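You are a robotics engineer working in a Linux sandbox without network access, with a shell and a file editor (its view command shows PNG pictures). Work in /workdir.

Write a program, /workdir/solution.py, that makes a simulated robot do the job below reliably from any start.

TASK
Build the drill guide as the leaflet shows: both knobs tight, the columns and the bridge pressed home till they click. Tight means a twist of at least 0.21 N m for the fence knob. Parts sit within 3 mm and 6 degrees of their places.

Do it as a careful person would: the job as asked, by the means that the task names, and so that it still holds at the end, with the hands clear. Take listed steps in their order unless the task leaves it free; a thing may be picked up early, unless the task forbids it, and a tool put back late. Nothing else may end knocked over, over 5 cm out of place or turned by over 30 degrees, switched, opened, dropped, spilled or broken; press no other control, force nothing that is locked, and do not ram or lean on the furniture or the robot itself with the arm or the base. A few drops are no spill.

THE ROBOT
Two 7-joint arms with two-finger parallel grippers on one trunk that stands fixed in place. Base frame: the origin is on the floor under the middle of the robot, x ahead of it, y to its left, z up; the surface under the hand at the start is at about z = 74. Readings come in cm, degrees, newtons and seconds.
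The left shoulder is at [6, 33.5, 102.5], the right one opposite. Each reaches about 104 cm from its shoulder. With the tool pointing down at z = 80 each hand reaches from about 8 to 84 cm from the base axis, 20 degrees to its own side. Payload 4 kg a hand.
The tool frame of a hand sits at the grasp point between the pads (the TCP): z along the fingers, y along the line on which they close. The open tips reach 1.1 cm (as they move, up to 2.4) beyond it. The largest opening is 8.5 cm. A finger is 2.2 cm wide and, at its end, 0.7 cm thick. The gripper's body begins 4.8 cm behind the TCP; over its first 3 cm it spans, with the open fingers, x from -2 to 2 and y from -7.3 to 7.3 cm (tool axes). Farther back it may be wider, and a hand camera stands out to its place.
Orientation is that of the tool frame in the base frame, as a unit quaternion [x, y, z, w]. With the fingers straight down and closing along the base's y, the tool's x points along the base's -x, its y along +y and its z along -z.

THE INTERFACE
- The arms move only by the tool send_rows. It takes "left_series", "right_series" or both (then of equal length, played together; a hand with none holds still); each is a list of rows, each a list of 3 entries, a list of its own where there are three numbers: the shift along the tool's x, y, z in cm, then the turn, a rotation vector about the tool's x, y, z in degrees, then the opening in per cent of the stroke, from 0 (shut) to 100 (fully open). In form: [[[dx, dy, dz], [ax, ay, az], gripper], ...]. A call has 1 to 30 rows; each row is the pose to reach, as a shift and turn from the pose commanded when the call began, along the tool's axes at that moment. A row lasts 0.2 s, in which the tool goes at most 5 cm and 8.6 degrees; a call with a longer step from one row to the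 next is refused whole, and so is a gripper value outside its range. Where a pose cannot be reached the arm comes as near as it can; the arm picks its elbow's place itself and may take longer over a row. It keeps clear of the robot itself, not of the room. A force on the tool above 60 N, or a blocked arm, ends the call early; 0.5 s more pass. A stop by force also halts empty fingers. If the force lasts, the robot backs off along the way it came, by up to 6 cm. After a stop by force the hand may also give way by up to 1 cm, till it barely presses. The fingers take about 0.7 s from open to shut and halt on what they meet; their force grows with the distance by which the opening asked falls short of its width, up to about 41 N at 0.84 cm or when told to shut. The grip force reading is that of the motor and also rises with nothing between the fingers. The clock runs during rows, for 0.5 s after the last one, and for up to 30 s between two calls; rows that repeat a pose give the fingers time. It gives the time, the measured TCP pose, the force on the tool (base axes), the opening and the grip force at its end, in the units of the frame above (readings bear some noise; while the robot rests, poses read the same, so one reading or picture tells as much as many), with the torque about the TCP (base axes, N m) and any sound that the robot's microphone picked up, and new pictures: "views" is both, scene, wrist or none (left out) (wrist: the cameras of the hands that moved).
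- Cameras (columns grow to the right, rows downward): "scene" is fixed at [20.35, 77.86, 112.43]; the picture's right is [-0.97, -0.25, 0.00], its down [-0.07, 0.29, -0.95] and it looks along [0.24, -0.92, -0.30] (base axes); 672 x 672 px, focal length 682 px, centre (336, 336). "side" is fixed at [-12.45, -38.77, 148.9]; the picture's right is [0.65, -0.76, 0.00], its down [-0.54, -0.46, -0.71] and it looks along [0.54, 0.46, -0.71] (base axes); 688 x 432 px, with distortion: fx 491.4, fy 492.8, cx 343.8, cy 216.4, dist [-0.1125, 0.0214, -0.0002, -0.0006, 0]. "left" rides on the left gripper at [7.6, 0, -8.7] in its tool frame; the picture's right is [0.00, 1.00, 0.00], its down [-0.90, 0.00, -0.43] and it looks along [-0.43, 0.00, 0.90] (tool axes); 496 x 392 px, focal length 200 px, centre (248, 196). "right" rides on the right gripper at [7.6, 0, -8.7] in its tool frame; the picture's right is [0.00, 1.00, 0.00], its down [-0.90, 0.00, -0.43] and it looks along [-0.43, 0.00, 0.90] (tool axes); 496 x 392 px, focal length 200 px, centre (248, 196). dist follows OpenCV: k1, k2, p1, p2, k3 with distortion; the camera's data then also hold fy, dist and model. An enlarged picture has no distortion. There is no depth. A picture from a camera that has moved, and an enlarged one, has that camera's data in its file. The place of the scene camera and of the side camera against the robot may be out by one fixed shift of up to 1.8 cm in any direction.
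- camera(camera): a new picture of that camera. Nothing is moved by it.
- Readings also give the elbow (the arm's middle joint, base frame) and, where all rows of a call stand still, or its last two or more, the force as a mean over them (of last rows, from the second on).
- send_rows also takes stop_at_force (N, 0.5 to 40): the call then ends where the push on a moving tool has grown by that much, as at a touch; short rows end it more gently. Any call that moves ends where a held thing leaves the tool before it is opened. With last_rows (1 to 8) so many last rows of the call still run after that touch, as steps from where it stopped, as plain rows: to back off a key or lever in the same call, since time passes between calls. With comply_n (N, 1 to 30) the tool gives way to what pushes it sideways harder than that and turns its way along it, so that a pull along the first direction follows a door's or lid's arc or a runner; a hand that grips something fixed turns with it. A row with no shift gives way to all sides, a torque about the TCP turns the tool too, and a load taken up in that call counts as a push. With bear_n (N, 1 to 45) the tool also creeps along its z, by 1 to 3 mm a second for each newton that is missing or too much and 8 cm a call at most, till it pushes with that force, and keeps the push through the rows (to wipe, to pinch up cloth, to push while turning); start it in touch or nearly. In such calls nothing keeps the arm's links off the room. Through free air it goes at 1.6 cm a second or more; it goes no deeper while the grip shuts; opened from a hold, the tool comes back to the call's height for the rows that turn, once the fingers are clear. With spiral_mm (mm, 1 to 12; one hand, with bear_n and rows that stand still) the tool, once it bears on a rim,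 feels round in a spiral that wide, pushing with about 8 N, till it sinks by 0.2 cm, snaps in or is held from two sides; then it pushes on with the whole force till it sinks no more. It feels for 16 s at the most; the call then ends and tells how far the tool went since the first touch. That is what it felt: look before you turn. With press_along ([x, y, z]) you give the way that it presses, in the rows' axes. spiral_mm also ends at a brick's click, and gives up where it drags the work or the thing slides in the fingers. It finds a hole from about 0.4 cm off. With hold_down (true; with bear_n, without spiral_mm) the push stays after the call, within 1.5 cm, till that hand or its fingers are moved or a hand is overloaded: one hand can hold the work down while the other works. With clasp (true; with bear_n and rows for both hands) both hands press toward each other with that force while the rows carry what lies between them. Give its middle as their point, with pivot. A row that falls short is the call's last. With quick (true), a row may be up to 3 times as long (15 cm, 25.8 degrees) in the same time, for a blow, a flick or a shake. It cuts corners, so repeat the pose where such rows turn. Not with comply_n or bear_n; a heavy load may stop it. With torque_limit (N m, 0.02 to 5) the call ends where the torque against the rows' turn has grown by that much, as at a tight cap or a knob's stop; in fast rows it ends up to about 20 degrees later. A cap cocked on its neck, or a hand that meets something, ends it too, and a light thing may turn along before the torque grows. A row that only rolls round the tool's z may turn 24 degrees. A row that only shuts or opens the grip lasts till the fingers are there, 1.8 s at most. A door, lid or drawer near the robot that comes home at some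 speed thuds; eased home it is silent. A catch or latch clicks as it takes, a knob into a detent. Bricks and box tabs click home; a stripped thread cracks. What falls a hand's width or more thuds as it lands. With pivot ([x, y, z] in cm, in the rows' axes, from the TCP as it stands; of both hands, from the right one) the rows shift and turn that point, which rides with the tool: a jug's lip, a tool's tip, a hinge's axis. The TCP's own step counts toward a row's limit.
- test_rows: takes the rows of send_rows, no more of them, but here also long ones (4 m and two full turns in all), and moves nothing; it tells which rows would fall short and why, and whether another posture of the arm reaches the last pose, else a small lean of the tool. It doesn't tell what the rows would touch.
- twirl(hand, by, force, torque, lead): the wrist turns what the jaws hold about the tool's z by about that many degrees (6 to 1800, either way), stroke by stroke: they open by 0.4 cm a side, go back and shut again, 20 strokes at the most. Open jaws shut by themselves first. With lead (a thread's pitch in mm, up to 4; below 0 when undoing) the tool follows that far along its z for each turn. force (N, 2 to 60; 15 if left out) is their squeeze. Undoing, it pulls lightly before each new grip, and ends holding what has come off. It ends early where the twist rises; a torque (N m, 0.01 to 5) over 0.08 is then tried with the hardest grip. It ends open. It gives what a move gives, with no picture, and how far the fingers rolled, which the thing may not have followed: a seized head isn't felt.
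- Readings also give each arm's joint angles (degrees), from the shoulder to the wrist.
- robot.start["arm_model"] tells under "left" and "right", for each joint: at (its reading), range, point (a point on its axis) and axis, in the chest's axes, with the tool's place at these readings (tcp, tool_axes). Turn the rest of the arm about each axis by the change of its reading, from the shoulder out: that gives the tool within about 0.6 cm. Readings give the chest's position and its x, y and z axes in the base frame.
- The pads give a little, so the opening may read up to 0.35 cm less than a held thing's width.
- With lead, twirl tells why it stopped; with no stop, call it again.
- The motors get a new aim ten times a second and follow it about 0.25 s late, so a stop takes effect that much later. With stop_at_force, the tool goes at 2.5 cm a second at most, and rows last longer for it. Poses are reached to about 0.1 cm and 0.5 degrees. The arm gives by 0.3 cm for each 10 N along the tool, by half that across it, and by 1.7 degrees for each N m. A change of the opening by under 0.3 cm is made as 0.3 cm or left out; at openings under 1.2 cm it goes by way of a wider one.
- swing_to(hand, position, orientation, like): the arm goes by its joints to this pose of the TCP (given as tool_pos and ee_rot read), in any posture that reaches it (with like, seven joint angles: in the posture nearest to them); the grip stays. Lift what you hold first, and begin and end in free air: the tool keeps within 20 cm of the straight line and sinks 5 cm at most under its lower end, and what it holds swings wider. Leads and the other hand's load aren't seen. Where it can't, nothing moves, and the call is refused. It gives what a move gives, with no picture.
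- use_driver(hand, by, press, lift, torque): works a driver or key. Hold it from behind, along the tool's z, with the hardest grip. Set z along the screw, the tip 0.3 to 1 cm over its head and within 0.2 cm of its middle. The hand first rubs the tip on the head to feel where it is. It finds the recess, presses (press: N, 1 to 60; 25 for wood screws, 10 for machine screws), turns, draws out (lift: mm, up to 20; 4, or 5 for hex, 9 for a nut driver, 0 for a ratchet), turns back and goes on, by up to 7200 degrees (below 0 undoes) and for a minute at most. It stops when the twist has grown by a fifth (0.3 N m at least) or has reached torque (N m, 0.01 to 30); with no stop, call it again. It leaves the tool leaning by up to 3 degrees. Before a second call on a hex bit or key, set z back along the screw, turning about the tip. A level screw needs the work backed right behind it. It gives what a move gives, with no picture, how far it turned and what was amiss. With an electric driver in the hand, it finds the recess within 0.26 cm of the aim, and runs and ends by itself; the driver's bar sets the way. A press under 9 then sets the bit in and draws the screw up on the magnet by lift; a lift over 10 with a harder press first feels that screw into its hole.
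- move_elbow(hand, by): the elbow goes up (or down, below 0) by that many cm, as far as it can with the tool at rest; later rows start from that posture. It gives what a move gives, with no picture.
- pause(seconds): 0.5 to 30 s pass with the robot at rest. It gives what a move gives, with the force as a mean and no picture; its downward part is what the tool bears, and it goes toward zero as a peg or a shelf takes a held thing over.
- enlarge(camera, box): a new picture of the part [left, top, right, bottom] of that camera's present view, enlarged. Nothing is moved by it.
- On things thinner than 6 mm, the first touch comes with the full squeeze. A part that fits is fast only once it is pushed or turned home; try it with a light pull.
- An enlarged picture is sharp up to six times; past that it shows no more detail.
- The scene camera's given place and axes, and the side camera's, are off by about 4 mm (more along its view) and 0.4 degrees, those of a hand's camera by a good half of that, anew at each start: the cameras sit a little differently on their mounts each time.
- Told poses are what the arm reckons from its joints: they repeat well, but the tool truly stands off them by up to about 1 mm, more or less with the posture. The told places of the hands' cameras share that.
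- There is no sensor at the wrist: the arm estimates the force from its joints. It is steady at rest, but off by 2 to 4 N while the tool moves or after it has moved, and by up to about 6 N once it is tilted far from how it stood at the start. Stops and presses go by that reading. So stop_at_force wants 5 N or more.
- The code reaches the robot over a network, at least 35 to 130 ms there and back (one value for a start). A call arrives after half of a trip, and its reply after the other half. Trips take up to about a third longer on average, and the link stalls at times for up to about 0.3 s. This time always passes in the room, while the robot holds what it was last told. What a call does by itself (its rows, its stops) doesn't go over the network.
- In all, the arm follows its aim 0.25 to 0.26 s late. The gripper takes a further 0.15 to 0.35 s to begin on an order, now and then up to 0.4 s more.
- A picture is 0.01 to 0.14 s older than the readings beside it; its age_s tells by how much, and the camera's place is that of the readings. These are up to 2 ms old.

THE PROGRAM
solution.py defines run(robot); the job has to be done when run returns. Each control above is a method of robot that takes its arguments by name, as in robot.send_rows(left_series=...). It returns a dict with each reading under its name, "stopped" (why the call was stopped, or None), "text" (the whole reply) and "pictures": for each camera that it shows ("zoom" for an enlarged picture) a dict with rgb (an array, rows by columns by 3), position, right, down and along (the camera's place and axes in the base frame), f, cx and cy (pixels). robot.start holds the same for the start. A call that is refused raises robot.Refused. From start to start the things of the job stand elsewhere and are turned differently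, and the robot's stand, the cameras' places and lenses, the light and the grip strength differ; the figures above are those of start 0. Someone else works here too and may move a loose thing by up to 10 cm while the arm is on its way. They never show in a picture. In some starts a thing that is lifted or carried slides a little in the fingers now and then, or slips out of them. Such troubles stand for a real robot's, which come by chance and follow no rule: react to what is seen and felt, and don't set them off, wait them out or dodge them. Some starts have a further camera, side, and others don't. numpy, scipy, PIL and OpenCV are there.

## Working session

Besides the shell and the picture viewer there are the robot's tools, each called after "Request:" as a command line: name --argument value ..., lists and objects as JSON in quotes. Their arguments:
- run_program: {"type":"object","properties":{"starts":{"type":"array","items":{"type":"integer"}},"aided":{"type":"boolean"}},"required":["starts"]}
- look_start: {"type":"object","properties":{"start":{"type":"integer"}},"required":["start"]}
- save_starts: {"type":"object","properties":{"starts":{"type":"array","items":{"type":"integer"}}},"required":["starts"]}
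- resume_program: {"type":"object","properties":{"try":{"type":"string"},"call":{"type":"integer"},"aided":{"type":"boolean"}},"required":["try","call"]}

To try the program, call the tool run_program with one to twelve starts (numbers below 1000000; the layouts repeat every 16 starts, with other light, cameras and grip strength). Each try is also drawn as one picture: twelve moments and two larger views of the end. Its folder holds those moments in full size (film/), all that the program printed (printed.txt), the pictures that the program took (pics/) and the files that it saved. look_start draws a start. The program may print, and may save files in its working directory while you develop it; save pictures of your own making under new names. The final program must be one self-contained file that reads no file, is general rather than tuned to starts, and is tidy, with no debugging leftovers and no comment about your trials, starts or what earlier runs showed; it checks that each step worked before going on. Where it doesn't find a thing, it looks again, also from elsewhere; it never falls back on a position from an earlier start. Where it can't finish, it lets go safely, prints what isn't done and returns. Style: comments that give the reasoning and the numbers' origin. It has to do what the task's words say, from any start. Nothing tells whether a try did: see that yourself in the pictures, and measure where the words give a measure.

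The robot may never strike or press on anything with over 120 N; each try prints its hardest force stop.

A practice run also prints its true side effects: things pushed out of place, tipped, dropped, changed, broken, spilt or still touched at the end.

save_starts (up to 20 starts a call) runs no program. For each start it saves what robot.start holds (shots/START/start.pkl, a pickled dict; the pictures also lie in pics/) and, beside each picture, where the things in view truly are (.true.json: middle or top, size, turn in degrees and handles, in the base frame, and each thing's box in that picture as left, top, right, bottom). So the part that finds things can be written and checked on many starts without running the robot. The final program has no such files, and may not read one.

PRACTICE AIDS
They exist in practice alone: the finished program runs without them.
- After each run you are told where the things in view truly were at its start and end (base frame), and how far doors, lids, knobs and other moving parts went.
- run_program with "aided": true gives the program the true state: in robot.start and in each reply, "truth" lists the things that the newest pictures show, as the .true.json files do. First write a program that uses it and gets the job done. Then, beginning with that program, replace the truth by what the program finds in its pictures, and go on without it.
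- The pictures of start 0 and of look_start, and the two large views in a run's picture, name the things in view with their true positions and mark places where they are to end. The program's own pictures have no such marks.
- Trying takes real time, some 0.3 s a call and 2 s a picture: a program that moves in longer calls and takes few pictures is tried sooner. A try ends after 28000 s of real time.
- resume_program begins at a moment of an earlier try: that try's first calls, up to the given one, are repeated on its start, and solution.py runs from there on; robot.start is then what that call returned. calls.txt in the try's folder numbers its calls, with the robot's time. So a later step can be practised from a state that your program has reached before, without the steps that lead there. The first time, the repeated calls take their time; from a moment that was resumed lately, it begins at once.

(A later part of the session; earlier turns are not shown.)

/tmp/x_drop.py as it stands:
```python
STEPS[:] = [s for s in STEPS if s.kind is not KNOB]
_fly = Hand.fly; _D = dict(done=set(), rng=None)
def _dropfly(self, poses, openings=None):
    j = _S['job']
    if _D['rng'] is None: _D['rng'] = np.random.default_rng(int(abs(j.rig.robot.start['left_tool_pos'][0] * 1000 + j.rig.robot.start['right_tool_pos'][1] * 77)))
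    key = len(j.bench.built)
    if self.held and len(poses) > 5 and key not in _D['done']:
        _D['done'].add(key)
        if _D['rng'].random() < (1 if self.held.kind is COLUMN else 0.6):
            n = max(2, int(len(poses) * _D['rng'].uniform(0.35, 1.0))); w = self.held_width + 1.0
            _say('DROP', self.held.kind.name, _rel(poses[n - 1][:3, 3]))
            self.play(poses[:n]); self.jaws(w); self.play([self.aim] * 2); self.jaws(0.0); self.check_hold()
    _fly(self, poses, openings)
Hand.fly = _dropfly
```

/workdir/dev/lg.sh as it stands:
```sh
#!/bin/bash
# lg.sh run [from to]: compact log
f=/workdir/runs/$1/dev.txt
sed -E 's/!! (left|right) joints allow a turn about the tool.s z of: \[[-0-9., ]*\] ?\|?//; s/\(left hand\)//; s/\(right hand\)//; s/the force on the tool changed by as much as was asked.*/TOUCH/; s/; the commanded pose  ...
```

```bash
cd /workdir/dev; cat d_find.py
```

```text
# ---------------------------------------------------------------------------
# Maps of the bench, and finding things on it
# ---------------------------------------------------------------------------

PLAIN, FAINT = 0.42, 0.12  # parts score 0.35 to 0.8 in the pictures, and other things under 0.3
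LAYER = 0.6  # between the heights at which views are laid over one another


class Grid:
    """Square cells over a piece of the bench; maps on it are indexed [y, x]."""

    def __init__(self, low, high, step):
        self.low, self.step = np.array(low[:2], float), step
        self.size = tuple(int(n) + 1 for n in (np.array(high[:2]) - self.low) / step)

    def points(self):
        x, y = np.meshgrid(*(self.low[k] + self.step * np.arange(self.size[k]) for k in (0, 1)))
        return np.stack([x, y, 0 * x], -1)

    def cells(self, points):
        """Indices into a flattened map."""
        x, y = (np.clip((points[..., k] - self.low[k]) / self.step + 0.5, 0, self.size[k] - 1).astype(np.int32)
                for k in (0, 1))
        return y * self.size[0] + x

    def heights(self, bodies, floor):
        """The floor raised to the top of the bodies; each prism counts as flat-topped and solid below."""
        out = np.broadcast_to(floor, self.size[::-1]).astype(np.float32)
        for shape, T in bodies:
            for corners in shape.corners():
                points = apply(T, corners)
                outline = cv2.convexHull(np.rint(16 * (points[:, :2] - self.low) / self.step).astype(np.int32))
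                mask = cv2.fillConvexPoly(np.zeros(out.shape, np.uint8), outline, 1, shift=4) > 0
                out[mask] = np.maximum(out[mask], points[:, 2].max())
        return out


def disc_kernel(radius):
    return cv2.getStructuringElement(cv2.MORPH_ELLIPSE, (2 * int(round(radius)) + 1,) * 2)


def ramp(value, zero, one):
    return np.clip((value - zero) / (one - zero), 0, 1)


def colour_map(view, colour):
    key = colour, tuple(view.lens.gains)
    if view.colour[1] != key:
        view.colour = classify(view, colour).astype(np.float32), key
    return view.colour[0]


def ridges(light, half_width):
    """Lines that are lighter than both their sides."""
    return ramp(light - cv2.morphologyEx(light, cv2.MORPH_OPEN, disc_kernel(half_width)), 0.05, 0.3)


def classify(view, colour):
    """How much each pixel looks like a colour, 0 to 1.

    The bounds lie between what the parts read and what their backgrounds (board, grey table, wood) read.
    """
    light, red, blue = view.hues()
    if colour == "bright":
        return ramp(light, -0.5, 1.0)
    if colour == "ridge":
        return ridges(light, view.f / 40)
    if colour == "teal":
        return ramp(red, -0.24, -0.36) * ramp(blue, 0.43, 0.33)
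    if colour == "blue":
        return ramp(blue, 0.33, 0.43)
    if colour == "red":
        return ramp(red + 0.6 * np.minimum(blue, 0), 0.17, 0.35)
    if colour == "brass":
        return ramp(-blue - 1.2 * np.maximum(red, 0), 0.15, 0.45)
    if colour == "board":
        return ramp(np.hypot(red, blue), 0.17, 0.1) * ramp(abs(light + 0.2), 0.8, 0.5)
    # Grey lies at red -0.135, blue 0.2.
    grey = ramp(0.2 * blue - 0.135 * red, 0.015, 0.04) * ramp(red, -0.36, -0.26) * ramp(blue, 0.46, 0.36)
    if colour == "black":  # the camera's lamp turns black tops grey
        return np.maximum(ramp(light, -0.8, -1.2), grey * ramp(light, 0.28, 0.0))
    if colour == "white":
        return grey * ramp(light, 0.1, 0.45)
    if colour == "steel":  # a rod shows as a light streak
        return grey * ridges(light, view.f / 30)
    rough = cv2.GaussianBlur(abs(light - cv2.GaussianBlur(light, (0, 0), 2)), (0, 0), 3)
    return cv2.GaussianBlur(grey, (0, 0), 2) * ramp(rough, 0.03, 0.1)  # a coil


def overlay(views, colour, grid, levels, known=()):
    """How much the views agree that each cell on each level has the colour. Known bodies are left out."""
    total = np.zeros((len(levels),) + grid.size[::-1] + (2,), np.float32)
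    cells = (grid.points()[..., :2] - grid.low) / grid.step
    for view in views:
        free = np.float32(1) - cv2.dilate(view.covered(view.screens + list(known)), disc_kernel(2))
        blur = 0.3 * grid.step * view.f / max(view.eye[2] - levels[0], 5)
        layers = cv2.GaussianBlur(np.dstack([colour_map(view, colour) * free, free]), (0, 0), max(blur, 0.5))
        K = np.array([[view.f, 0, view.middle[0]], [0, view.f, view.middle[1]], [0, 0, 1]]) @ inv(view.frame)[:3]
        for i, z in enumerate(levels):
            H = K @ [[grid.step, 0, grid.low[0]], [0, grid.step, grid.low[1]], [0, 0, z], [0, 0, 1]]
            ahead = cells @ H[2, :2] + H[2, 2] > 1
            seen = cv2.warpPerspective(layers, H, grid.size, flags=cv2.INTER_LINEAR | cv2.WARP_INVERSE_MAP)
            total[i] += seen * ahead[..., None]
    return total[..., 0] / (total[..., 1] + 0.2)


def patches(mask, grid, least):
    """The points (x, y) of each connected patch of a map that covers `least` square cm, largest first."""
    labels, _ = ndimage.label(mask)
    sizes = np.bincount(labels[mask], minlength=1) * grid.step ** 2
    return [grid.points()[labels == k][:, :2].astype(np.float32) for k in np.argsort(-sizes) if sizes[k] > least]


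def rectangle(points, z):
    """The pose and half sizes of the least rectangle round points, turned by under 45 degrees."""
    centre, size, turn = cv2.minAreaRect(points)
    quarters = round(turn / 90)
    return pose([*centre, z], rot_z(turn - 90 * quarters)), np.roll(size, quarters) / 2


def best_match(image, grid, points, signs, spots, yaws):
    """The level pose, of those at the spots, in which the points cover most of a map; and how much."""
    merits = np.array([image.ravel()[grid.cells(spots[:, None] + points @ rot_z(yaw).T)] @ signs for yaw in yaws])
    turn, spot = np.unravel_index(merits.argmax(), merits.shape)
    return pose(spots[spot], rot_z(yaws[turn])), merits.max() / len(points)


def attitudes(kind):
    """The turns in which a part may lie, so close together that its ends are at most 0.5 cm from one of them."""
    step = min(30.0, np.degrees(1.0 / kind.radius))
    rests = list(kind.rests)
    if kind.round and kind.radius < 2.5:  # short round parts also lean on the board's edge
        rests += [rot([0, tilt, 0]) for tilt in ((40, 65) if kind.reversible else (35, 65, 115, 145))]
    turns = []
    for R in rests:
        span = 360 * (np.hypot(R[0, 2], R[1, 2]) if kind.round else 1)
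        turns += [rot_z(yaw) @ R for yaw in np.linspace(0, 360, int(span / step) + 1, endpoint=False)]
    return turns


def spread(points, count):
    return points[np.random.default_rng(0).permutation(len(points))[:count]]


def likeness(kind, T, views, others):
    """How well the part's colour fills its outline and ends there, 0 to 1.

    A scrap of a part fits almost anywhere, so it counts less unless a good share of it is in sight.
    """
    points, normals, painted = kind.shape.skin()
    painted = painted & (normals @ T[2, :3] > kind.least_upward)
    points, normals = apply(T, points[painted]), normals[painted] @ T[:3, :3].T
    fill, spill, seen = [], [0.0], 0.0
    for view in views:
        facing = spread(points[(unit(view.eye - points) * normals).sum(1) > 0.3], 80)
        shown = view.shows(facing, others)
        if shown.sum() > 5:
            facing, seen = facing[shown], seen + shown.mean()
            colour, outline = colour_map(view, kind.colour), view.covered([(kind.shape, T)])
            apart = cv2.distanceTransform(1 - outline, cv2.DIST_L2, 3) / view.scale(facing[0])
            beside = (apart > 0.15) & (apart < 0.6) & (view.covered(view.in_front(points, others)) == 0)
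            fill += list(sample(colour, view.project(facing)[None])[0])
            spill += list(spread(colour[beside], len(facing)))
    return np.mean(fill) * ((1 - np.mean(spill)) * min(seen / min(0.55 * len(views), 2.0), 1)) ** 2 if fill else 0.0


def scored(kind, T, views, others, slack):
    """Fits a part, and scores it from 0 to 1 by both edges and colour."""
    T, borne = fit_pose(kind.shape, T, views, slack, others)
    mirror = kind is COLUMN and abs(T[2, 2]) > 0.95  # upright it has no colour of its own, and counts as middling
    return Part(kind, T, borne * np.sqrt(0.6 if mirror else likeness(kind, T, views, others)))


class Part:
    def __init__(self, kind, T, score=1.0):
        self.kind, self.T, self.score = kind, T, score

    @property
    def body(self):
        return self.kind.shape, self.T

    @property
    def middle(self):
        return apply(self.T, self.kind.middle)

    def overlaps(self, other):
        mine = spread(apply(self.T, self.kind.shape.skin()[0]), 200)
        return (other.kind.shape.distance(apply(inv(other.T), mine), False) < 0.05).mean() > 0.15


class Search:
    """A search for one kind of part on a piece of the bench, in some views."""

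    def __init__(self, bench, kind, views, grid):
        self.bench, self.kind, self.views, self.grid, self.others = bench, kind, views, grid, bench.bodies()
        self.ground, self.low = bench.grid.heights(self.others, bench.floor), bench.floor.min()
        self.tops = cv2.dilate(np.maximum(self.ground, bench.clutter), disc_kernel(2))

    def volume(self):
        """Where the views agree on the part's colour, in layers."""
        alike = [k.shape for k in [BASE] + sum(FAMILIES, []) if k.colour == self.kind.colour]
        levels = self.low + LAYER * np.arange(int((self.kind.height + 5) / LAYER))
        return overlay(self.views, self.kind.colour, self.grid, levels, [b for b in self.others if b[0] in alike])

    def coloured(self, points):
        level = np.clip((points[..., 2] - self.low) / LAYER + 0.5, 0, len(self.volume) - 1).astype(np.int32)
        return self.volume.ravel()[level * self.volume[0].size + self.grid.cells(points)].mean(-1)

    def gap(self, ground, points):
        return (points[..., 2] - ground.ravel()[self.bench.grid.cells(points)]).min(-1)

    def probes(self, R):
        """From the middle of a part turned by R: points that should have its colour, points just outside its
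        outline that should not (this tells a part from a wide patch), and points on its underside."""
        kind, (skin, normals, painted) = self.kind, self.kind.shape.skin()
        points, facing = (skin - kind.middle) @ R.T, normals @ R[2]
        outer = points + 0.8 * unit((normals @ R.T) * [1, 1, 0])
        clear = kind.shape.distance(outer @ R + kind.middle, False) > 0.6
        return (spread(points[painted & (facing > kind.least_upward)], 24),
                spread(outer[painted & (abs(facing) < 0.8) & clear], 24),
                np.vstack([points[points[:, 2].argmin()], spread(points[facing < -0.3], 150)]))

    def guesses(self):
        """Yields, place by place and best first, poses in which the part would fill a patch of its colour."""
        bench, kind, grid = self.bench, self.kind, self.grid
        hint = cv2.dilate(self.volume.max(0), disc_kernel(min(kind.radius / 2, 2) / grid.step))
        every = 1 if kind.radius < 3 else 2
        spots = grid.points()[::every, ::every][hint[::every, ::every] > 0.4]
        tall = bench.grid.heights([body for body in self.others if body[0] is TUB], bench.clutter)
        spots = spots[tall.ravel()[bench.grid.cells(spots)] < self.low + 3]
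        if not len(spots):
            return
        turns = np.array(attitudes(kind))
        merits, heights = np.zeros((2, len(turns), 2, len(spots)), np.float32)
        for R, merit, height in zip(turns, merits, heights):
            inner, outer, under = self.probes(R)
            # It lies on the bare floor (or in its holder), or else on top of something low.
            height[:] = [-self.gap(ground, spots[:, None] + under[:30]) for ground in (bench.floor, self.ground)]
            for k, used in enumerate([slice(None), abs(height[1] - height[0] - 1.4) < 1.1]):
                at = (spots + np.outer(height[k], UP))[used, None]
                merit[k, used] = self.coloured(at + inner) - self.coloured(at + outer) - 0.1 * k
        # At each place: for every way of lying the best turn, and the best that faces the other way.
        best = merits.max((0, 1))
        tilts, heading = np.round(tilt_of(turns) / 5), turns[:, :2, 2 if kind.round else 0]
        while best.max() > max(0.1, 0.3 * merits.max()):
            here = np.flatnonzero(norm(spots - spots[best.argmax()]) < 1 + 0.6 * min(kind.radius, 2.5))
            poses, place, least = [], merits[..., here], 0.5 * best.max()
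            for tilt in np.unique(tilts):
                left = tilts == tilt
                while left.any() and place[left].max() > least:
                    turn, k, spot = np.unravel_index((place * left[:, None, None]).argmax(), place.shape)
                    at = spots[here[spot]] + heights[turn, k, here[spot]] * UP
                    poses.append(pose(at - turns[turn] @ kind.middle, turns[turn]))
                    left &= heading @ heading[turn] < -0.01
            yield poses
            best[norm(spots - spots[best.argmax()]) < min(kind.radius, 2.5) + 0.6] = 0

    def leaning(self, T):
        """A pose near T in which a long part lies with one end on something: low, and where its colour is."""
        inner, outer, under = (points @ T[:3, :3] + self.kind.middle for points in self.probes(T[:3, :3]))
        for share in (1.0, 0.6, 0.35, 0.2):
            poses = nudged(T, SCATTER * share * [1.5, 1.5, 0, 25, 25, 12], apply(T, self.kind.middle))
            poses[:, 2, 3] -= self.gap(self.ground, apply(poses, under))
            height = apply(poses, [self.kind.middle])[:, 0, 2]
            T = poses[(self.coloured(apply(poses, inner)) - self.coloured(apply(poses, outer)) - 0.1 * height).argmax()]
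        return T

    def judged(self, part):
        """Marks a fit down if it floats, or is sunk into the bench or the guide, by more than a fit may err."""
        bench, points = self.bench, apply(part.T, self.kind.shape.skin()[0])
        solid = bench.guide() + [(BOARD, bench.board)] * (bench.board is not None)
        depths = [-shape.distance(apply(inv(T), points)).min() for shape, T in solid]
        off = max(depths + [bench.table - points[:, 2].min(), self.gap(self.tops, points) / 2])
        part.score *= 0.4 + 0.6 * ramp(off, 0.6, 0.3)
        return part

    def refit(self, T, shift=0.5, rise=0.3, turn=14.0):
        """Fits the part from a guess."""
        turn = min(turn, np.degrees(1.2 * shift / self.kind.radius))
        slack = (shift, shift, rise, turn, turn, turn)
        return self.fit(settle(self.kind.shape, T, self.views, slack, self.others)[0], slack)

    def fit(self, T, slack):
        return self.judged(scored(self.kind, T, self.views, self.others, slack))

    def polished(self, part):
        """The best of a fit, the same laid flat on the floor, and their twins that have nearly the same outline."""
        tries = [part]
        for T in part.T @ self.kind.twins:
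            tries += [self.refit(T, 0.25, 0.25, 8.0), self.fit(T, (0.2, 0.2, 0.2, 3, 3, 3))]
            if min(tilt_of(T), 180 - tilt_of(T)) < 30:
                T = nudged(T, np.append([0, 0, 0], rotvec(rot_between(T[:3, 2], np.sign(T[2, 2]) * UP))), part.middle)
                T = shifted(T, -self.gap(self.bench.floor, apply(T, self.kind.shape.skin()[0])) * UP)
                tries.append(self.fit(T, (0.3, 0.3, 0.05, 0.5, 0.5, 3)))
                tries[-1].score *= 1.15  # most things lie flat
        return max(tries, key=lambda p: p.score)

    def places(self, wanted=1, likely=(), favour=1.0):
        """The places where the views might show the part, best first.

        It goes from the likely poses on to ever fainter patches, till the wanted number fit beyond doubt.
        """
        found, places = [], []
        for poses in itertools.islice(itertools.chain([likely], self.guesses()), 6 + 4 * wanted):
            fits = [self.refit(T) for T in poses]
            if self.kind.radius > 4 and poses is not likely and max(p.score for p in fits) < PLAIN:
                fits += [self.refit(self.leaning(T)) for T in poses if tilt_of(T) > 20 or self.kind is not COLUMN]
            fits += [self.polished(p) for p in sorted(fits, key=lambda p: -p.score)[:1] if p.score > 0.1]
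            found += [Part(p.kind, p.T, p.score * (favour if poses is likely else 1)) for p in fits]
            places = []
            for part in sorted(found, key=lambda p: -p.score):
                if not any(part.overlaps(other) for other in places):
                    places.append(part)
            if sum(part.score > PLAIN for part in places) >= wanted:
                break
        return places


class Bench:
    """Where everything is: the base with what is built on it, the loose parts, and what stands round them."""

    def __init__(self, table):
        self.grid = Grid((12, -70), (95, 70), 0.15)
        self.table = table
        self.floor = np.full(self.grid.size[::-1], table + BOARD_THICK, np.float32)  # table and board
        self.clutter = np.zeros_like(self.floor)  # heights of the things that are no part of the job
        self.base = self.board = None
        self.fixed, self.loose = [], []
        self.built = []  # (kind, pose in the base's frame)

    def guide(self):
        members = [] if self.base is None else [(BASE, np.eye(4))] + self.built
        return [(kind.shape, self.base @ seat) for kind, seat in members]

    def bodies(self, without=()):
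        return self.fixed + self.guide() + [part.body for part in self.loose if part not in without]

    def heights(self, without=()):
        return self.grid.heights(self.bodies(without), np.maximum(self.floor, self.clutter))

    def find_base(self, views):
        """Seeks the base all over the bench. Tells how well the best place fits."""
        before, self.base = self.base, None
        found = Search(self, BASE, views, Grid((25, -35), (75, 35), 0.3)).places()
        if not found:
            self.base = before
            return 0.0
        self.base = pose(np.append(found[0].T[:2, 3], self.floor.max()), rot_z(yaw_of(found[0].T)))
        return found[0].score

    def find_board(self, views):
        grid = Grid(self.base[:2, 3] - [35, 45], self.base[:2, 3] + [35, 45], 0.3)
        brown = (overlay(views, "board", grid, [self.base[2, 3]])[0] > 0.45).astype(np.uint8)
        brown = cv2.morphologyEx(brown, cv2.MORPH_OPEN, disc_kernel(4))  # drops the table's wooden edge
        for points in patches(brown > 0, grid, 700)[:1]:
            T = rectangle(points, self.base[2, 3])[0] @ pose([-BOARD.solids[0].centre[0], 0, 0])
            slack = (1.5, 1.5, 0.01, 0.01, 0.01, 2.0)
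            whole = Shape(BOARD.solids + FIXTURES.solids, step=0.4)
            self.board, borne = fit_pose(whole, settle(whole, T, views, slack)[0], views, slack)
            self.table = self.board[2, 3] - BOARD_THICK
            self.floor = self.grid.heights([(BOARD, self.board)], self.table)
            self.fixed = [(FIXTURES, self.board)]
            return borne
        return 0.0

    def find_clutter(self, views):
        """The leaflet behind the board, and the laundry and its tub at the sides."""
        grid = Grid(self.board[:2, 3] - [25, 62], self.board[:2, 3] + [50, 62], 0.25)
        # The leaflet's foot is a straight step from grey to white on the table; from there it leans back.
        strip = np.array([(x, y, 0) for x in (-2, -1, -0.3, 0.5, 1.2, 2) for y in range(-15, 16)])
        spots = apply(self.board, [(x, 0, 0) for x in np.arange(16.5, 40, 0.25)])
        foot, _ = best_match(overlay(views, "bright", grid, [self.table])[0], grid, strip, np.sign(strip[:, 0]),
                                spots, np.arange(-20, 21, 1.0))
        behind = apply(inv(foot), self.grid.points())[..., 0]
        self.clutter = np.where(behind > 0, self.table + np.minimum(LEAFLET_SLOPE * behind + 0.3, LEAFLET_HEIGHT), 0)
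        # Shirts lie piled with things on top, or heaped in a tub whose rim is a sharp outline at its height.
        rims = overlay(views, "ridge", grid, [self.table + TUB.solids[0].z1])[0]
        wall, outward = TUB.solids[0].outline(1.0)
        rim, signs = np.vstack([wall + k * outward for k in (0.1, 1.15, -0.95)]), np.repeat([2, -1, -1], len(wall))
        heaps = []
        for points in patches(overlay(views, "blue", grid, [self.table + 3.5])[0] > 0.6, grid, 60):
            T, half = rectangle(points, self.table)
            spots = Grid(T[:2, 3] - 6, T[:2, 3] + 6, 0.3).points().reshape(-1, 3) + self.table * UP
            tub, _ = best_match(rims, grid, rim, signs, spots, np.arange(-9, 10, 1.5))
            slack = (0.6, 0.6, 0.01, 0.01, 0.01, 1.5)
            tub, borne = fit_pose(TUB_WITH_LIP, settle(TUB_WITH_LIP, tub, views, slack)[0], views, slack)
            if borne > 0.3:
                self.fixed.append((TUB, tub))
                heaps.append((TUB_HEAP, tub))
            else:
                heaps.append((Shape([Prism(0, 0, *(half - inset), 0, top) for inset, top in PILE_STEPS]), T))
        self.clutter = self.grid.heights(heaps, self.clutter)

    def find_parts(self, kinds, views, rejected=()):
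        """Adds the parts of these kinds that are missing from the list; look-alikes are sought together."""
        grid = Grid(self.board[:2, 3] - [24, 38], self.board[:2, 3] + [33, 42], 0.3)
        found = []
        for kind in kinds:
            # Upright columns show faintly, so their rack gets the benefit of the doubt.
            racked = [self.board @ pose(at) for at in COLUMN_RACK if kind is COLUMN]
            if self.missing(kind):
                found += Search(self, kind, views, grid).places(sum(map(self.missing, kinds)), racked, favour=1.5)
        for part in sorted(found, key=lambda p: -p.score):
            taken = self.loose + [p for p in rejected if p.kind is part.kind]
            if self.missing(part.kind) and part.score > FAINT and not any(part.overlaps(p) for p in taken):
                self.loose.append(part)

    def missing(self, kind):
        return kind.count - sum(p.kind is kind for p in self.loose) - sum(k is kind for k, _ in self.built)
```

```bash
cd /workdir/dev; ./lg.sh 028_start75 540 707 | cut -c1-260 | grep -v " \. [lr] .* F \[" | head -90; 
```

```text
 543 984.1 inspect carriage [ 11.48 -14.99 6.83] tilt 0 yaw 179 score 0.67 ERR [-0.05 0.08 -0.06] tilt 0/0 from [ 11.48 -15. 6.78] 0.62 
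 543 984.1 plan_for right True cost 0.6 gap 0.80 drop 0.0 lean 0 0 held [-0.11 -0.11 1.28] goal [1.59 0.03 5.55] 0 
 545 990.9 scored take 1 0.59 shift [-0. 0.03 0.01] turn 0.2 ERR [-0.05 0.11 -0.05] tilt 0/0
 545 990.9 fit take 3 shift [0. 0.01 0. ] turn [ 0. -0.04 -0.02] support 0.60 ERR [-0.05 0.1 -0.05] tilt 0/0
 549 997.3 DROP carriage [ 3.1 -2.25 27.43]
 553 1006.2 TROUBLE travel the carriage has left the fingers
 553 1006.2 >> recover
 553 1006.2 >> find_guide
 558 1016.2 fit measure_guide 2 shift [-0.03 -0.24 0. ] turn [-0. -0. -1.48] support 0.57 base [ 0.06 -0.23 -0.05] -0.9
 562 1024.4 inspect carriage [ 3.91 -11.22 4.14] tilt 89 yaw -100 score 0.09 ERR [-14.44 -24.8 1.71] tilt 89/90 from [ 2.98 -2.49 6.85] 1.00 (8s)
 573 1069.0 inspect carriage [18.39 13.52 1.13] tilt 90 yaw 76 score 0.57 ERR [ 0.08 0.01 -0.03] tilt 90/90 from [18.47 13.63 0.96] 0.43 
 573 1069.0 plan_for right True cost 5.6 gap 0.80 drop 0.0 lean 30 60 held [-2.92 0.25 0.07] goal [ 1.56 -0.25 5.55] 0 
 575 1073.5 scored take 1 0.58 shift [-0.02 -0.02 -0.03] turn 0.3 ERR [ 0.05 -0.01 -0.05] tilt 90/90
 575 1073.5 fit take 3 shift [-0. -0. 0.] turn [-0.05 -0.07 -0.01] support 0.57 ERR [ 0.07 0.01 -0.03] tilt 90/90
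 583 1088.5 fit measure_hold 2 shift [0.04 0.01 0. ] turn [-0.08 -0.14 0.37] support 0.27 ERR [-0.69 0. -0.47] tilt 0/17
 583 1088.5 fit measure_hold 2 shift [-0.13 0. -0.34] turn [-0.12 -3.03 0.43] support 0.28 ERR [-0.88 -0. -0.19] tilt 3/17
 583 1088.5 fit measure_guide 2 shift [-0.04 -0. -0. ] turn [-0. 0. -0.15] support 0.64 base [ 0.02 -0.23 -0.05] -1.1
 583 1088.5 play_of [ 0.01 0. -0. ] 
 589 1095.4 fit measure_hold 2 shift [ 0.07 0. -0. ] turn [-0.04 0.07 0.16] support 0.27 ERR [-0.72 -0.06 -0.46] tilt 0/18
 589 1095.4 fit measure_hold 2 shift [0.04 0.02 0.26] turn [ 0.14 1.57 -0.21] support 0.30 ERR [-0.49 -0.05 -0.54] tilt 2/18
 589 1095.4 fit measure_guide 2 shift [-0.01 -0. -0. ] turn [0. 0. 0.04] support 0.59 base [ 0.01 -0.23 -0.05] -1.1
 589 1095.4 play_of [ 0.02 -0. -0. ] 
 596 1103.1 fit measure_hold 2 shift [ 0.01 -0.01 0. ] turn [-0.03 -0.45 0.13] support 0.29 ERR [-0.72 -0.02 -0.44] tilt 0/17
 596 1103.1 fit measure_hold 2 shift [ 0.01 -0.01 0. ] turn [-0.06 -0.8 0.15] support 0.30 ERR [-0.72 -0.02 -0.44] tilt 1/17
 596 1103.1 fit measure_guide 2 shift [ 0.01 -0.01 -0. ] turn [0. 0. 0.04] support 0.62 base [ 0.02 -0.23 -0.06] -1.0
 596 1103.1 play_of [ 0.02 0. -0. ] 
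 602 1109.3 fit measure_hold 2 shift [ 0. -0. 0.] turn [ 0.02 -0.36 -0.03] support 0.30 ERR [-0.7 -0.04 -0.49] tilt 0/18
 602 1109.3 fit measure_hold 2 shift [-0.02 -0. 0.04] turn [ 0.03 -0.6 -0.05] support 0.30 ERR [-0.66 -0.04 -0.49] tilt 1/18
 602 1109.3 fit measure_guide 2 shift [-0.01 -0. -0. ] turn [0. 0. 0.06] support 0.62 base [ 0.01 -0.24 -0.06] -1.0
 602 1109.3 play_of [ 0.02 0. -0. ] 
 608 1115.4 fit measure_hold 2 shift [ 0. -0. 0.01] turn [-0.06 -0.73 0.18] support 0.32 ERR [-0.75 -0.03 -0.48] tilt 0/19
 608 1115.4 fit measure_hold 2 shift [0.06 0.01 0.22] turn [ 0.11 -0.71 -0.28] support 0.27 ERR [-0.6 -0.03 -0.64] tilt 1/19
 608 1115.4 fit measure_guide 2 shift [ 0.03 0.01 -0. ] turn [0. 0. 0.04] support 0.63 base [ 0.04 -0.23 -0.06] -0.9
 608 1115.4 play_of [ 0.01 0. -0. ] 
 614 1121.6 fit measure_hold 2 shift [-0.03 0.01 0. ] turn [-0.08 -0.1 0.11] support 0.31 ERR [-0.65 -0.03 -0.46] tilt 0/19
 614 1121.6 fit measure_hold 2 shift [-0.04 0.01 0.02] turn [-0.06 -0.14 0.14] support 0.31 ERR [-0.63 -0.03 -0.46] tilt 0/19
 614 1121.6 fit measure_guide 2 shift [-0.01 -0.01 -0. ] turn [0. 0. 0.02] support 0.60 base [ 0.03 -0.23 -0.06] -0.9
 614 1121.6 play_of [ 0.02 0. -0. ] 
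 620 1128.0 fit measure_hold 2 shift [-0.02 -0.01 0. ] turn [-0.02 -0.4 -0.04] support 0.29 ERR [-0.65 -0.09 -0.43] tilt 0/19
 620 1128.0 fit measure_hold 2 shift [-0.08 -0.01 0.08] turn [-0.08 -0.6 -0.03] support 0.30 ERR [-0.55 -0.09 -0.42] tilt 1/19
 620 1128.0 fit measure_guide 2 shift [ 0.01 -0.02 -0. ] turn [0. 0. 0.01] support 0.61 base [ 0.04 -0.26 -0.06] -0.9
 620 1128.0 play_of [ 0.02 0. -0. ] 
 626 1134.2 fit measure_hold 2 shift [-0.02 0. 0. ] turn [-0.3 -0.09 0.34] support 0.29 ERR [-0.67 -0.1 -0.4 ] tilt 0/20
 626 1134.2 fit measure_hold 2 shift [-0.04 0.01 0.05] turn [-0.19 -0.4 0.28] support 0.30 ERR [-0.61 -0.09 -0.41] tilt 0/20
 626 1134.2 fit measure_guide 2 shift [-0.01 0.02 -0. ] turn [0. 0. 0.01] support 0.59 base [ 0.03 -0.24 -0.07] -0.9
 626 1134.2 play_of [ 0.01 0. -0. ] 
 630 1140.2 TROUBLE insert the carriage doesn't go in
 630 1140.2 >> recover
 630 1140.2 >> lay_down
 633 1147.9 fit measure_hold 1 shift [ 0.01 -0. -0. ] turn [-0.02 0.1 0.01] support 0.25 ERR [ 0.42 -0.08 0.69] tilt 90/109
 633 1147.9 fit measure_hold 1 shift [-0.15 -0. -0.33] turn [-0.04 9.31 -0.03] support 0.27 ERR [-0. 0.01 0.96] tilt 99/109
 639 1155.5 >> find_guide
 643 1164.0 fit measure_guide 2 shift [ 0.01 0.01 -0. ] turn [-0. -0.01 -0.06] support 0.57 base [ 0.04 -0.23 -0.07] -0.9
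 648 1175.6 inspect carriage [18.92 13.78 1.13] tilt 90 yaw 72 score 0.54 ERR [ 0.1 0.01 -0.02] tilt 90/90 from [18.39 13.51 2.78] 1.00 (3s)
 655 1190.6 inspect carriage [18.91 13.78 1.13] tilt 90 yaw 75 score 0.57 ERR [ 0.09 0.01 -0.03] tilt 90/90 from [18.92 13.78 1.13] 0.54 
 655 1190.6 plan_for right False cost 6.1 gap 0.80 drop 0.0 lean 23 68 held [ 3.15 -0.25 0.64] goal [-5.94 21.41 -0.07] 0 (3s)
 657 1196.3 scored take 1 0.57 shift [ 0.06 -0.03 0.01] turn 0.3 ERR [ 0.15 -0.02 -0.02] tilt 90/90
 657 1196.3 fit take 4 shift [-0. -0. 0.02] turn [0.07 0.14 0.02] support 0.53 ERR [ 0.08 0. -0.02] tilt 90/90
 661 1203.1 >> lay_down
 663 1210.6 fit measure_hold 1 shift [-0.06 -0.02 0.02] turn [-0.18 -0.11 -0.19] support 0.66 ERR [-0.08 0.06 -0.06] tilt 0/1
 663 1210.6 fit measure_hold 1 shift [-0.06 -0.02 0.03] turn [-0.21 -0. -0.2 ] support 0.66 ERR [-0.07 0.06 -0.06] tilt 0/1
 671 1228.5 inspect carriage [-1.7 17.44 2.76] tilt 82 yaw -5 score 0.54 ERR [-0.07 0.1 0.03] tilt 82/82 from [-6.08 21.72 6.8 ] 1.00 
 678 1246.6 inspect carriage [-1.73 17.41 2.76] tilt 82 yaw -6 score 0.57 ERR [-0.1 0.07 0.02] tilt 82/82 from [-1.7 17.44 2.76] 0.54 
 678 1246.6 plan_for left True cost 5.1 gap 0.80 drop 0.0 lean 16 68 held [ 3.15 -0.25 -0.21] goal [ 1.54 -0.25 5.53] 0 
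 681 1255.8 scored take 1 0.59 shift [ 0.04 -0.01 -0.03] turn 0.3 ERR [-0.06 0.06 0. ] tilt 82/82
 681 1255.8 fit take 1 shift [ 0.04 -0.02 -0.01] turn [ 0.06 0.28 -0.01] support 0.61 ERR [-0.06 0.05 0.01] tilt 82/82
 690 1269.0 fit measure_hold 2 shift [ 0.1 -0.05 0.06] turn [ 0.06 -0.24 -0.02] support 0.62 ERR [-0. -0.01 0.01] tilt 1/1
 690 1269.0 fit measure_hold 2 shift [ 0.09 -0.06 0.08] turn [ 0.14 -0.14 -0. ] support 0.62 ERR [ 0.02 -0.01 -0.01] tilt 0/1
 690 1269.0 fit measure_guide 2 shift [ 0.08 -0.07 0. ] turn [ 0. 0. -0.41] support 0.57 base [ 0.13 -0.3 -0.07] -1.3
 690 1269.0 play_of [ 0.01 -0.01 0. ] 
 699 1290.8 fit measure_guide 1 shift [ 0.33 -0.41 0. ] turn [0. 0. 1.82] support 0.14 base [ 0.45 -0.7 -0.07] 0.5
 699 1290.8 >> find_guide
 703 1299.0 fit measure_guide 2 shift [-0.58 0.21 -0. ] turn [-0. 0. -0.01] support 0.15 base [-0.45 -0.08 -0.07] -1.4
 707 1306.9 find_base 0.32 [51.11 -7.54 75.16] 8.9 (10s)
 707 1306.9 fit measure_guide 4 shift [ 0. 0.01 -0. ] turn [ 0. -0. 0.01] support 0.52 base [-1.36 5.44 -0.08] 8.9
 707 1306.9 scored sits 1 0.57 shift [-0. -0.04 0.03] turn 0.2 ERR [ 0.05 0.13 -0.11] tilt 0/0
 707 1306.9 sits carriage True (12s)
 707 1306.9 >> do stop ring
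```

```bash
cd /workdir/dev; cat replay.py; cat t34.py; cat x_drop.py; cat ../runs/028_start75/printed.txt
```

```text
"""replay(run, upto): runs the current dev code on a logged try; stops at call `upto` and gives the frames."""
import pickle, sys, numpy as np
class Stop(BaseException): pass
def replay(run, upto, src=None, quiet=True):
    start, log = pickle.load(open('/workdir/runs/%s/log.pkl' % run, 'rb'))
    G = {'__name__': 'offline'}
    exec(compile(open(src or '/workdir/runs/%s/solution.py' % run).read(), 'sol', 'exec'), G)
    if quiet: G['_say'] = lambda *a: None
    class R:
        class Refused(Exception): pass
        n = 0
        def __getattr__(s, name):
            def f(**k):
                if s.n >= upto: 
                    e = Stop(); fr = sys._getframe(); e.frames = {}
                    while fr: e.frames.setdefault(fr.f_code.co_name, dict(fr.f_locals)); fr = fr.f_back
                    raise e
                nm, kk, r = log[s.n]; s.n += 1
                assert nm == name, (s.n, nm, name)
                if isinstance(r, str): raise s.Refused(r)
                return r
            return f
    r = R(); r.start = start
    try: G['run'](r)
    except Stop as e: return G, e.frames, log
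import sys, pickle, numpy as np, cv2
run=sys.argv[1]; calls=[int(a) for a in sys.argv[2].split(',')]; cols=int(sys.argv[3]) if len(sys.argv)>3 else 4
s,L=pickle.load(open('/workdir/runs/%s/log.pkl'%run,'rb'))
ims=[]
for c in calls:
    for p in L[c-1][2].get('pictures',{}).values():
        im=cv2.resize(np.ascontiguousarray(p['rgb']),(400,int(400*p['rgb'].shape[0]/p['rgb'].shape[1]))); im=np.pad(im,((0,370-im.shape[0]),(0,0),(0,0)))
        cv2.putText(im,str(c),(3,14),0,0.5,(255,255,0),1); ims.append(im)
while len(ims)%cols: ims.append(0*ims[0])
cv2.imwrite('/tmp/v.png',np.vstack([np.hstack(ims[i:i+cols]) for i in range(0,len(ims),cols)])[...,::-1])
for _s in STEPS:
    if _s.kind is KNOB: _s.seat = _s.midway = _s.start
Job.tighten = lambda self, step: None
_fly = Hand.fly; _D = dict(done=set(), rng=None)
def _dropfly(self, poses, openings=None):
    j = _S['job']
    if _D['rng'] is None: _D['rng'] = np.random.default_rng(int(abs(j.rig.robot.start['left_tool_pos'][0] * 1000 + j.rig.robot.start['right_tool_pos'][1] * 77)))
    key = len(j.bench.built)
    if self.held and len(poses) > 5 and key not in _D['done']:
        _D['done'].add(key)
        if _D['rng'].random() < (0.3 if key < 2 else 0.5):
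            n = max(2, int(len(poses) * _D['rng'].uniform(0.1, 0.95))); w = self.held_width + 1.0
            _say('DROP', self.held.kind.name, _rel(poses[n - 1][:3, 3]))
            self.play(poses[:n]); self.jaws(w); self.play([self.aim] * 2); self.jaws(0.0); self.check_hold()
    _fly(self, poses, openings)
Hand.fly = _dropfly
column: the column has left the fingers
spring seat: the spring seat has left the fingers
spring seat: the spring seat has left the fingers
spring: the spring has left the fingers
spring: the spring has left the fingers
carriage: the carriage has left the fingers
carriage: the carriage doesn't go in
depth stop: the depth stop has left the fingers
The drill guide is built.
```

```bash
cd /workdir/dev; ./lg.sh 028_start75 684 699 | cut -c1-260; ./lg.sh 028_start75 575 583 | cut -c1-200 | grep " \. [lr] "; python t34.py 028_start75 582,583,689,690,699,703,706,707
```

```text
 684 1259.4 . l 1 [-4. 19.65 3.15] F [1.1, 1.4, 1.1] Mz 0.2 w 3.59 28.6 [28, 52, -17, 79, 26, 65, -6] 
 685 1260.6 . l 2 [-3.88 19.04 5.08] F [1.5, -0.4, -5.4] Mz 0.27 w 3.59 29.1 [29, 51, -17, 77, 25, 68, -5] 
 686 1261.6 . l 19 [ 0.4 -0.18 17.39] F [1.9, 2.2, -5.8] Mz -0.11 w 3.59 29.5 [94, 55, 43, 97, 71, 29, -136] 
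 687 1266.3 . l 0 {'hand': 'left', 'by': 25} [ 0.48 -0.17 17.37] F [1.7, 1.7, -6.0] Mz -0.01 w 3.59 28.7 [80, 49, 19, 97, 86, 45, -141] !! left hand out of reach, approached as far as the arm can: row 1
 688 1267.9 . l 2 [ 0.43 -0.19 17.4 ] F [1.9, 1.4, -5.5] Mz 0.08 w 3.59 28.4 [80, 49, 19, 97, 86, 45, -141] 
 690 1269.0 fit measure_hold 2 shift [ 0.1 -0.05 0.06] turn [ 0.06 -0.24 -0.02] support 0.62 ERR [-0. -0.01 0.01] tilt 1/1
 690 1269.0 fit measure_hold 2 shift [ 0.09 -0.06 0.08] turn [ 0.14 -0.14 -0. ] support 0.62 ERR [ 0.02 -0.01 -0.01] tilt 0/1
 690 1269.0 fit measure_guide 2 shift [ 0.08 -0.07 0. ] turn [ 0. 0. -0.41] support 0.57 base [ 0.13 -0.3 -0.07] -1.3
 690 1269.0 play_of [ 0.01 -0.01 0. ] 
 691 1269.0 . l 2 [ 0.45 -0.33 16.51] F [1.3, 2.2, -3.7] Mz -0.02 w 3.59 28.9 [80, 50, 20, 97, 88, 45, -144] 
 692 1270.6 . l 2 [ 0.34 -0.39 16.76] F [1.9, 3.0, -5.8] Mz -0.03 w 3.59 28.6 [80, 50, 20, 97, 87, 45, -143] 
 693 1271.6 . l 7 {'saf': 6.0} [ 0.4 -0.38 15.77] F [3.6, 3.0, -4.1] Mz -0.12 w 3.59 28.9 [80, 51, 20, 97, 88, 45, -145] 
 694 1273.7 . l 17 {'saf': 6} [ 0.43 -0.35 9.35] F [2.1, 2.2, -0.7] Mz -0.07 w 3.59 28.4 [80, 59, 19, 96, 92, 45, -154] 
 695 1277.7 . l 1 [ 0.42 -0.36 9.38] F [0.9, 1.5, -1.2] Mz -0.05 w 4.41 0.0 [80, 59, 19, 96, 92, 45, -154] 
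 696 1279.8 . l 2 [-2.42 -0.3 10.36] F [2.2, 2.5, -1.3] Mz -0.19 w 4.41 0.1 [83, 57, 18, 99, 90, 47, -154] 
 697 1280.8 . l 24 [-7.46 63.01 26.77] F [0.4, 0.6, 0.8] Mz 0.19 w 4.41 0.0 [-52, 22, -41, 89, 15, 73, 79] 
 698 1287.5 . r 13 [ 2. -1.17 24.18] F [-0.1, -0.5, -0.3] Mz 0.24 w 4.35 0.0 [6, 38, -46, 76, 44, 84, 64] 
 699 1290.8 fit measure_guide 1 shift [ 0.33 -0.41 0. ] turn [0. 0. 1.82] support 0.14 base [ 0.45 -0.7 -0.07] 0.5
 699 1290.8 >> find_guide
 576 1073.5 . r 3 [19.4 13.06 5.25] F [-0.7, -0.9, 0.8] Mz 0.11 w 5.24 0.0 [46, 59, 25, 66, -1, 34, -54] 
 577 1074.9 . r 8 {'saf': 6.0} [20.82 12.73 2.8 ] F [1.0, -1.8, 2.6] Mz 0.23 w 5.28 0.2 [45, 62, 24, 64, -1, 33, -53] stopped in row 8 : TOUCH
 578 1077.5 . r 1 {'saf': 6.0} [20.85 13.06 2.84] F [0.6, -3.8, 4.1] Mz 0.22 w 5.28 1.5 [45, 62, 25, 63, -1, 33, -54] 
 579 1078.3 . r 1 [20.85 13.02 2.74] F [0.8, -3.2, 4.0] Mz 0.16 w 3.65 28.8 [45, 62, 25, 64, -1, 33, -54] 
 580 1080.3 . r 2 [19.89 13.16 4.47] F [0.7, -1.6, -4.0] Mz 0.03 w 3.59 29.5 [46, 60, 25, 65, -1, 34, -54] 
 581 1082.0 . r 29 [-0.34 -0.12 18.25] F [1.6, -1.8, -4.0] Mz 0.04 w 3.55 28.7 [68, 30, 29, 137, 133, 39, 1] 
```

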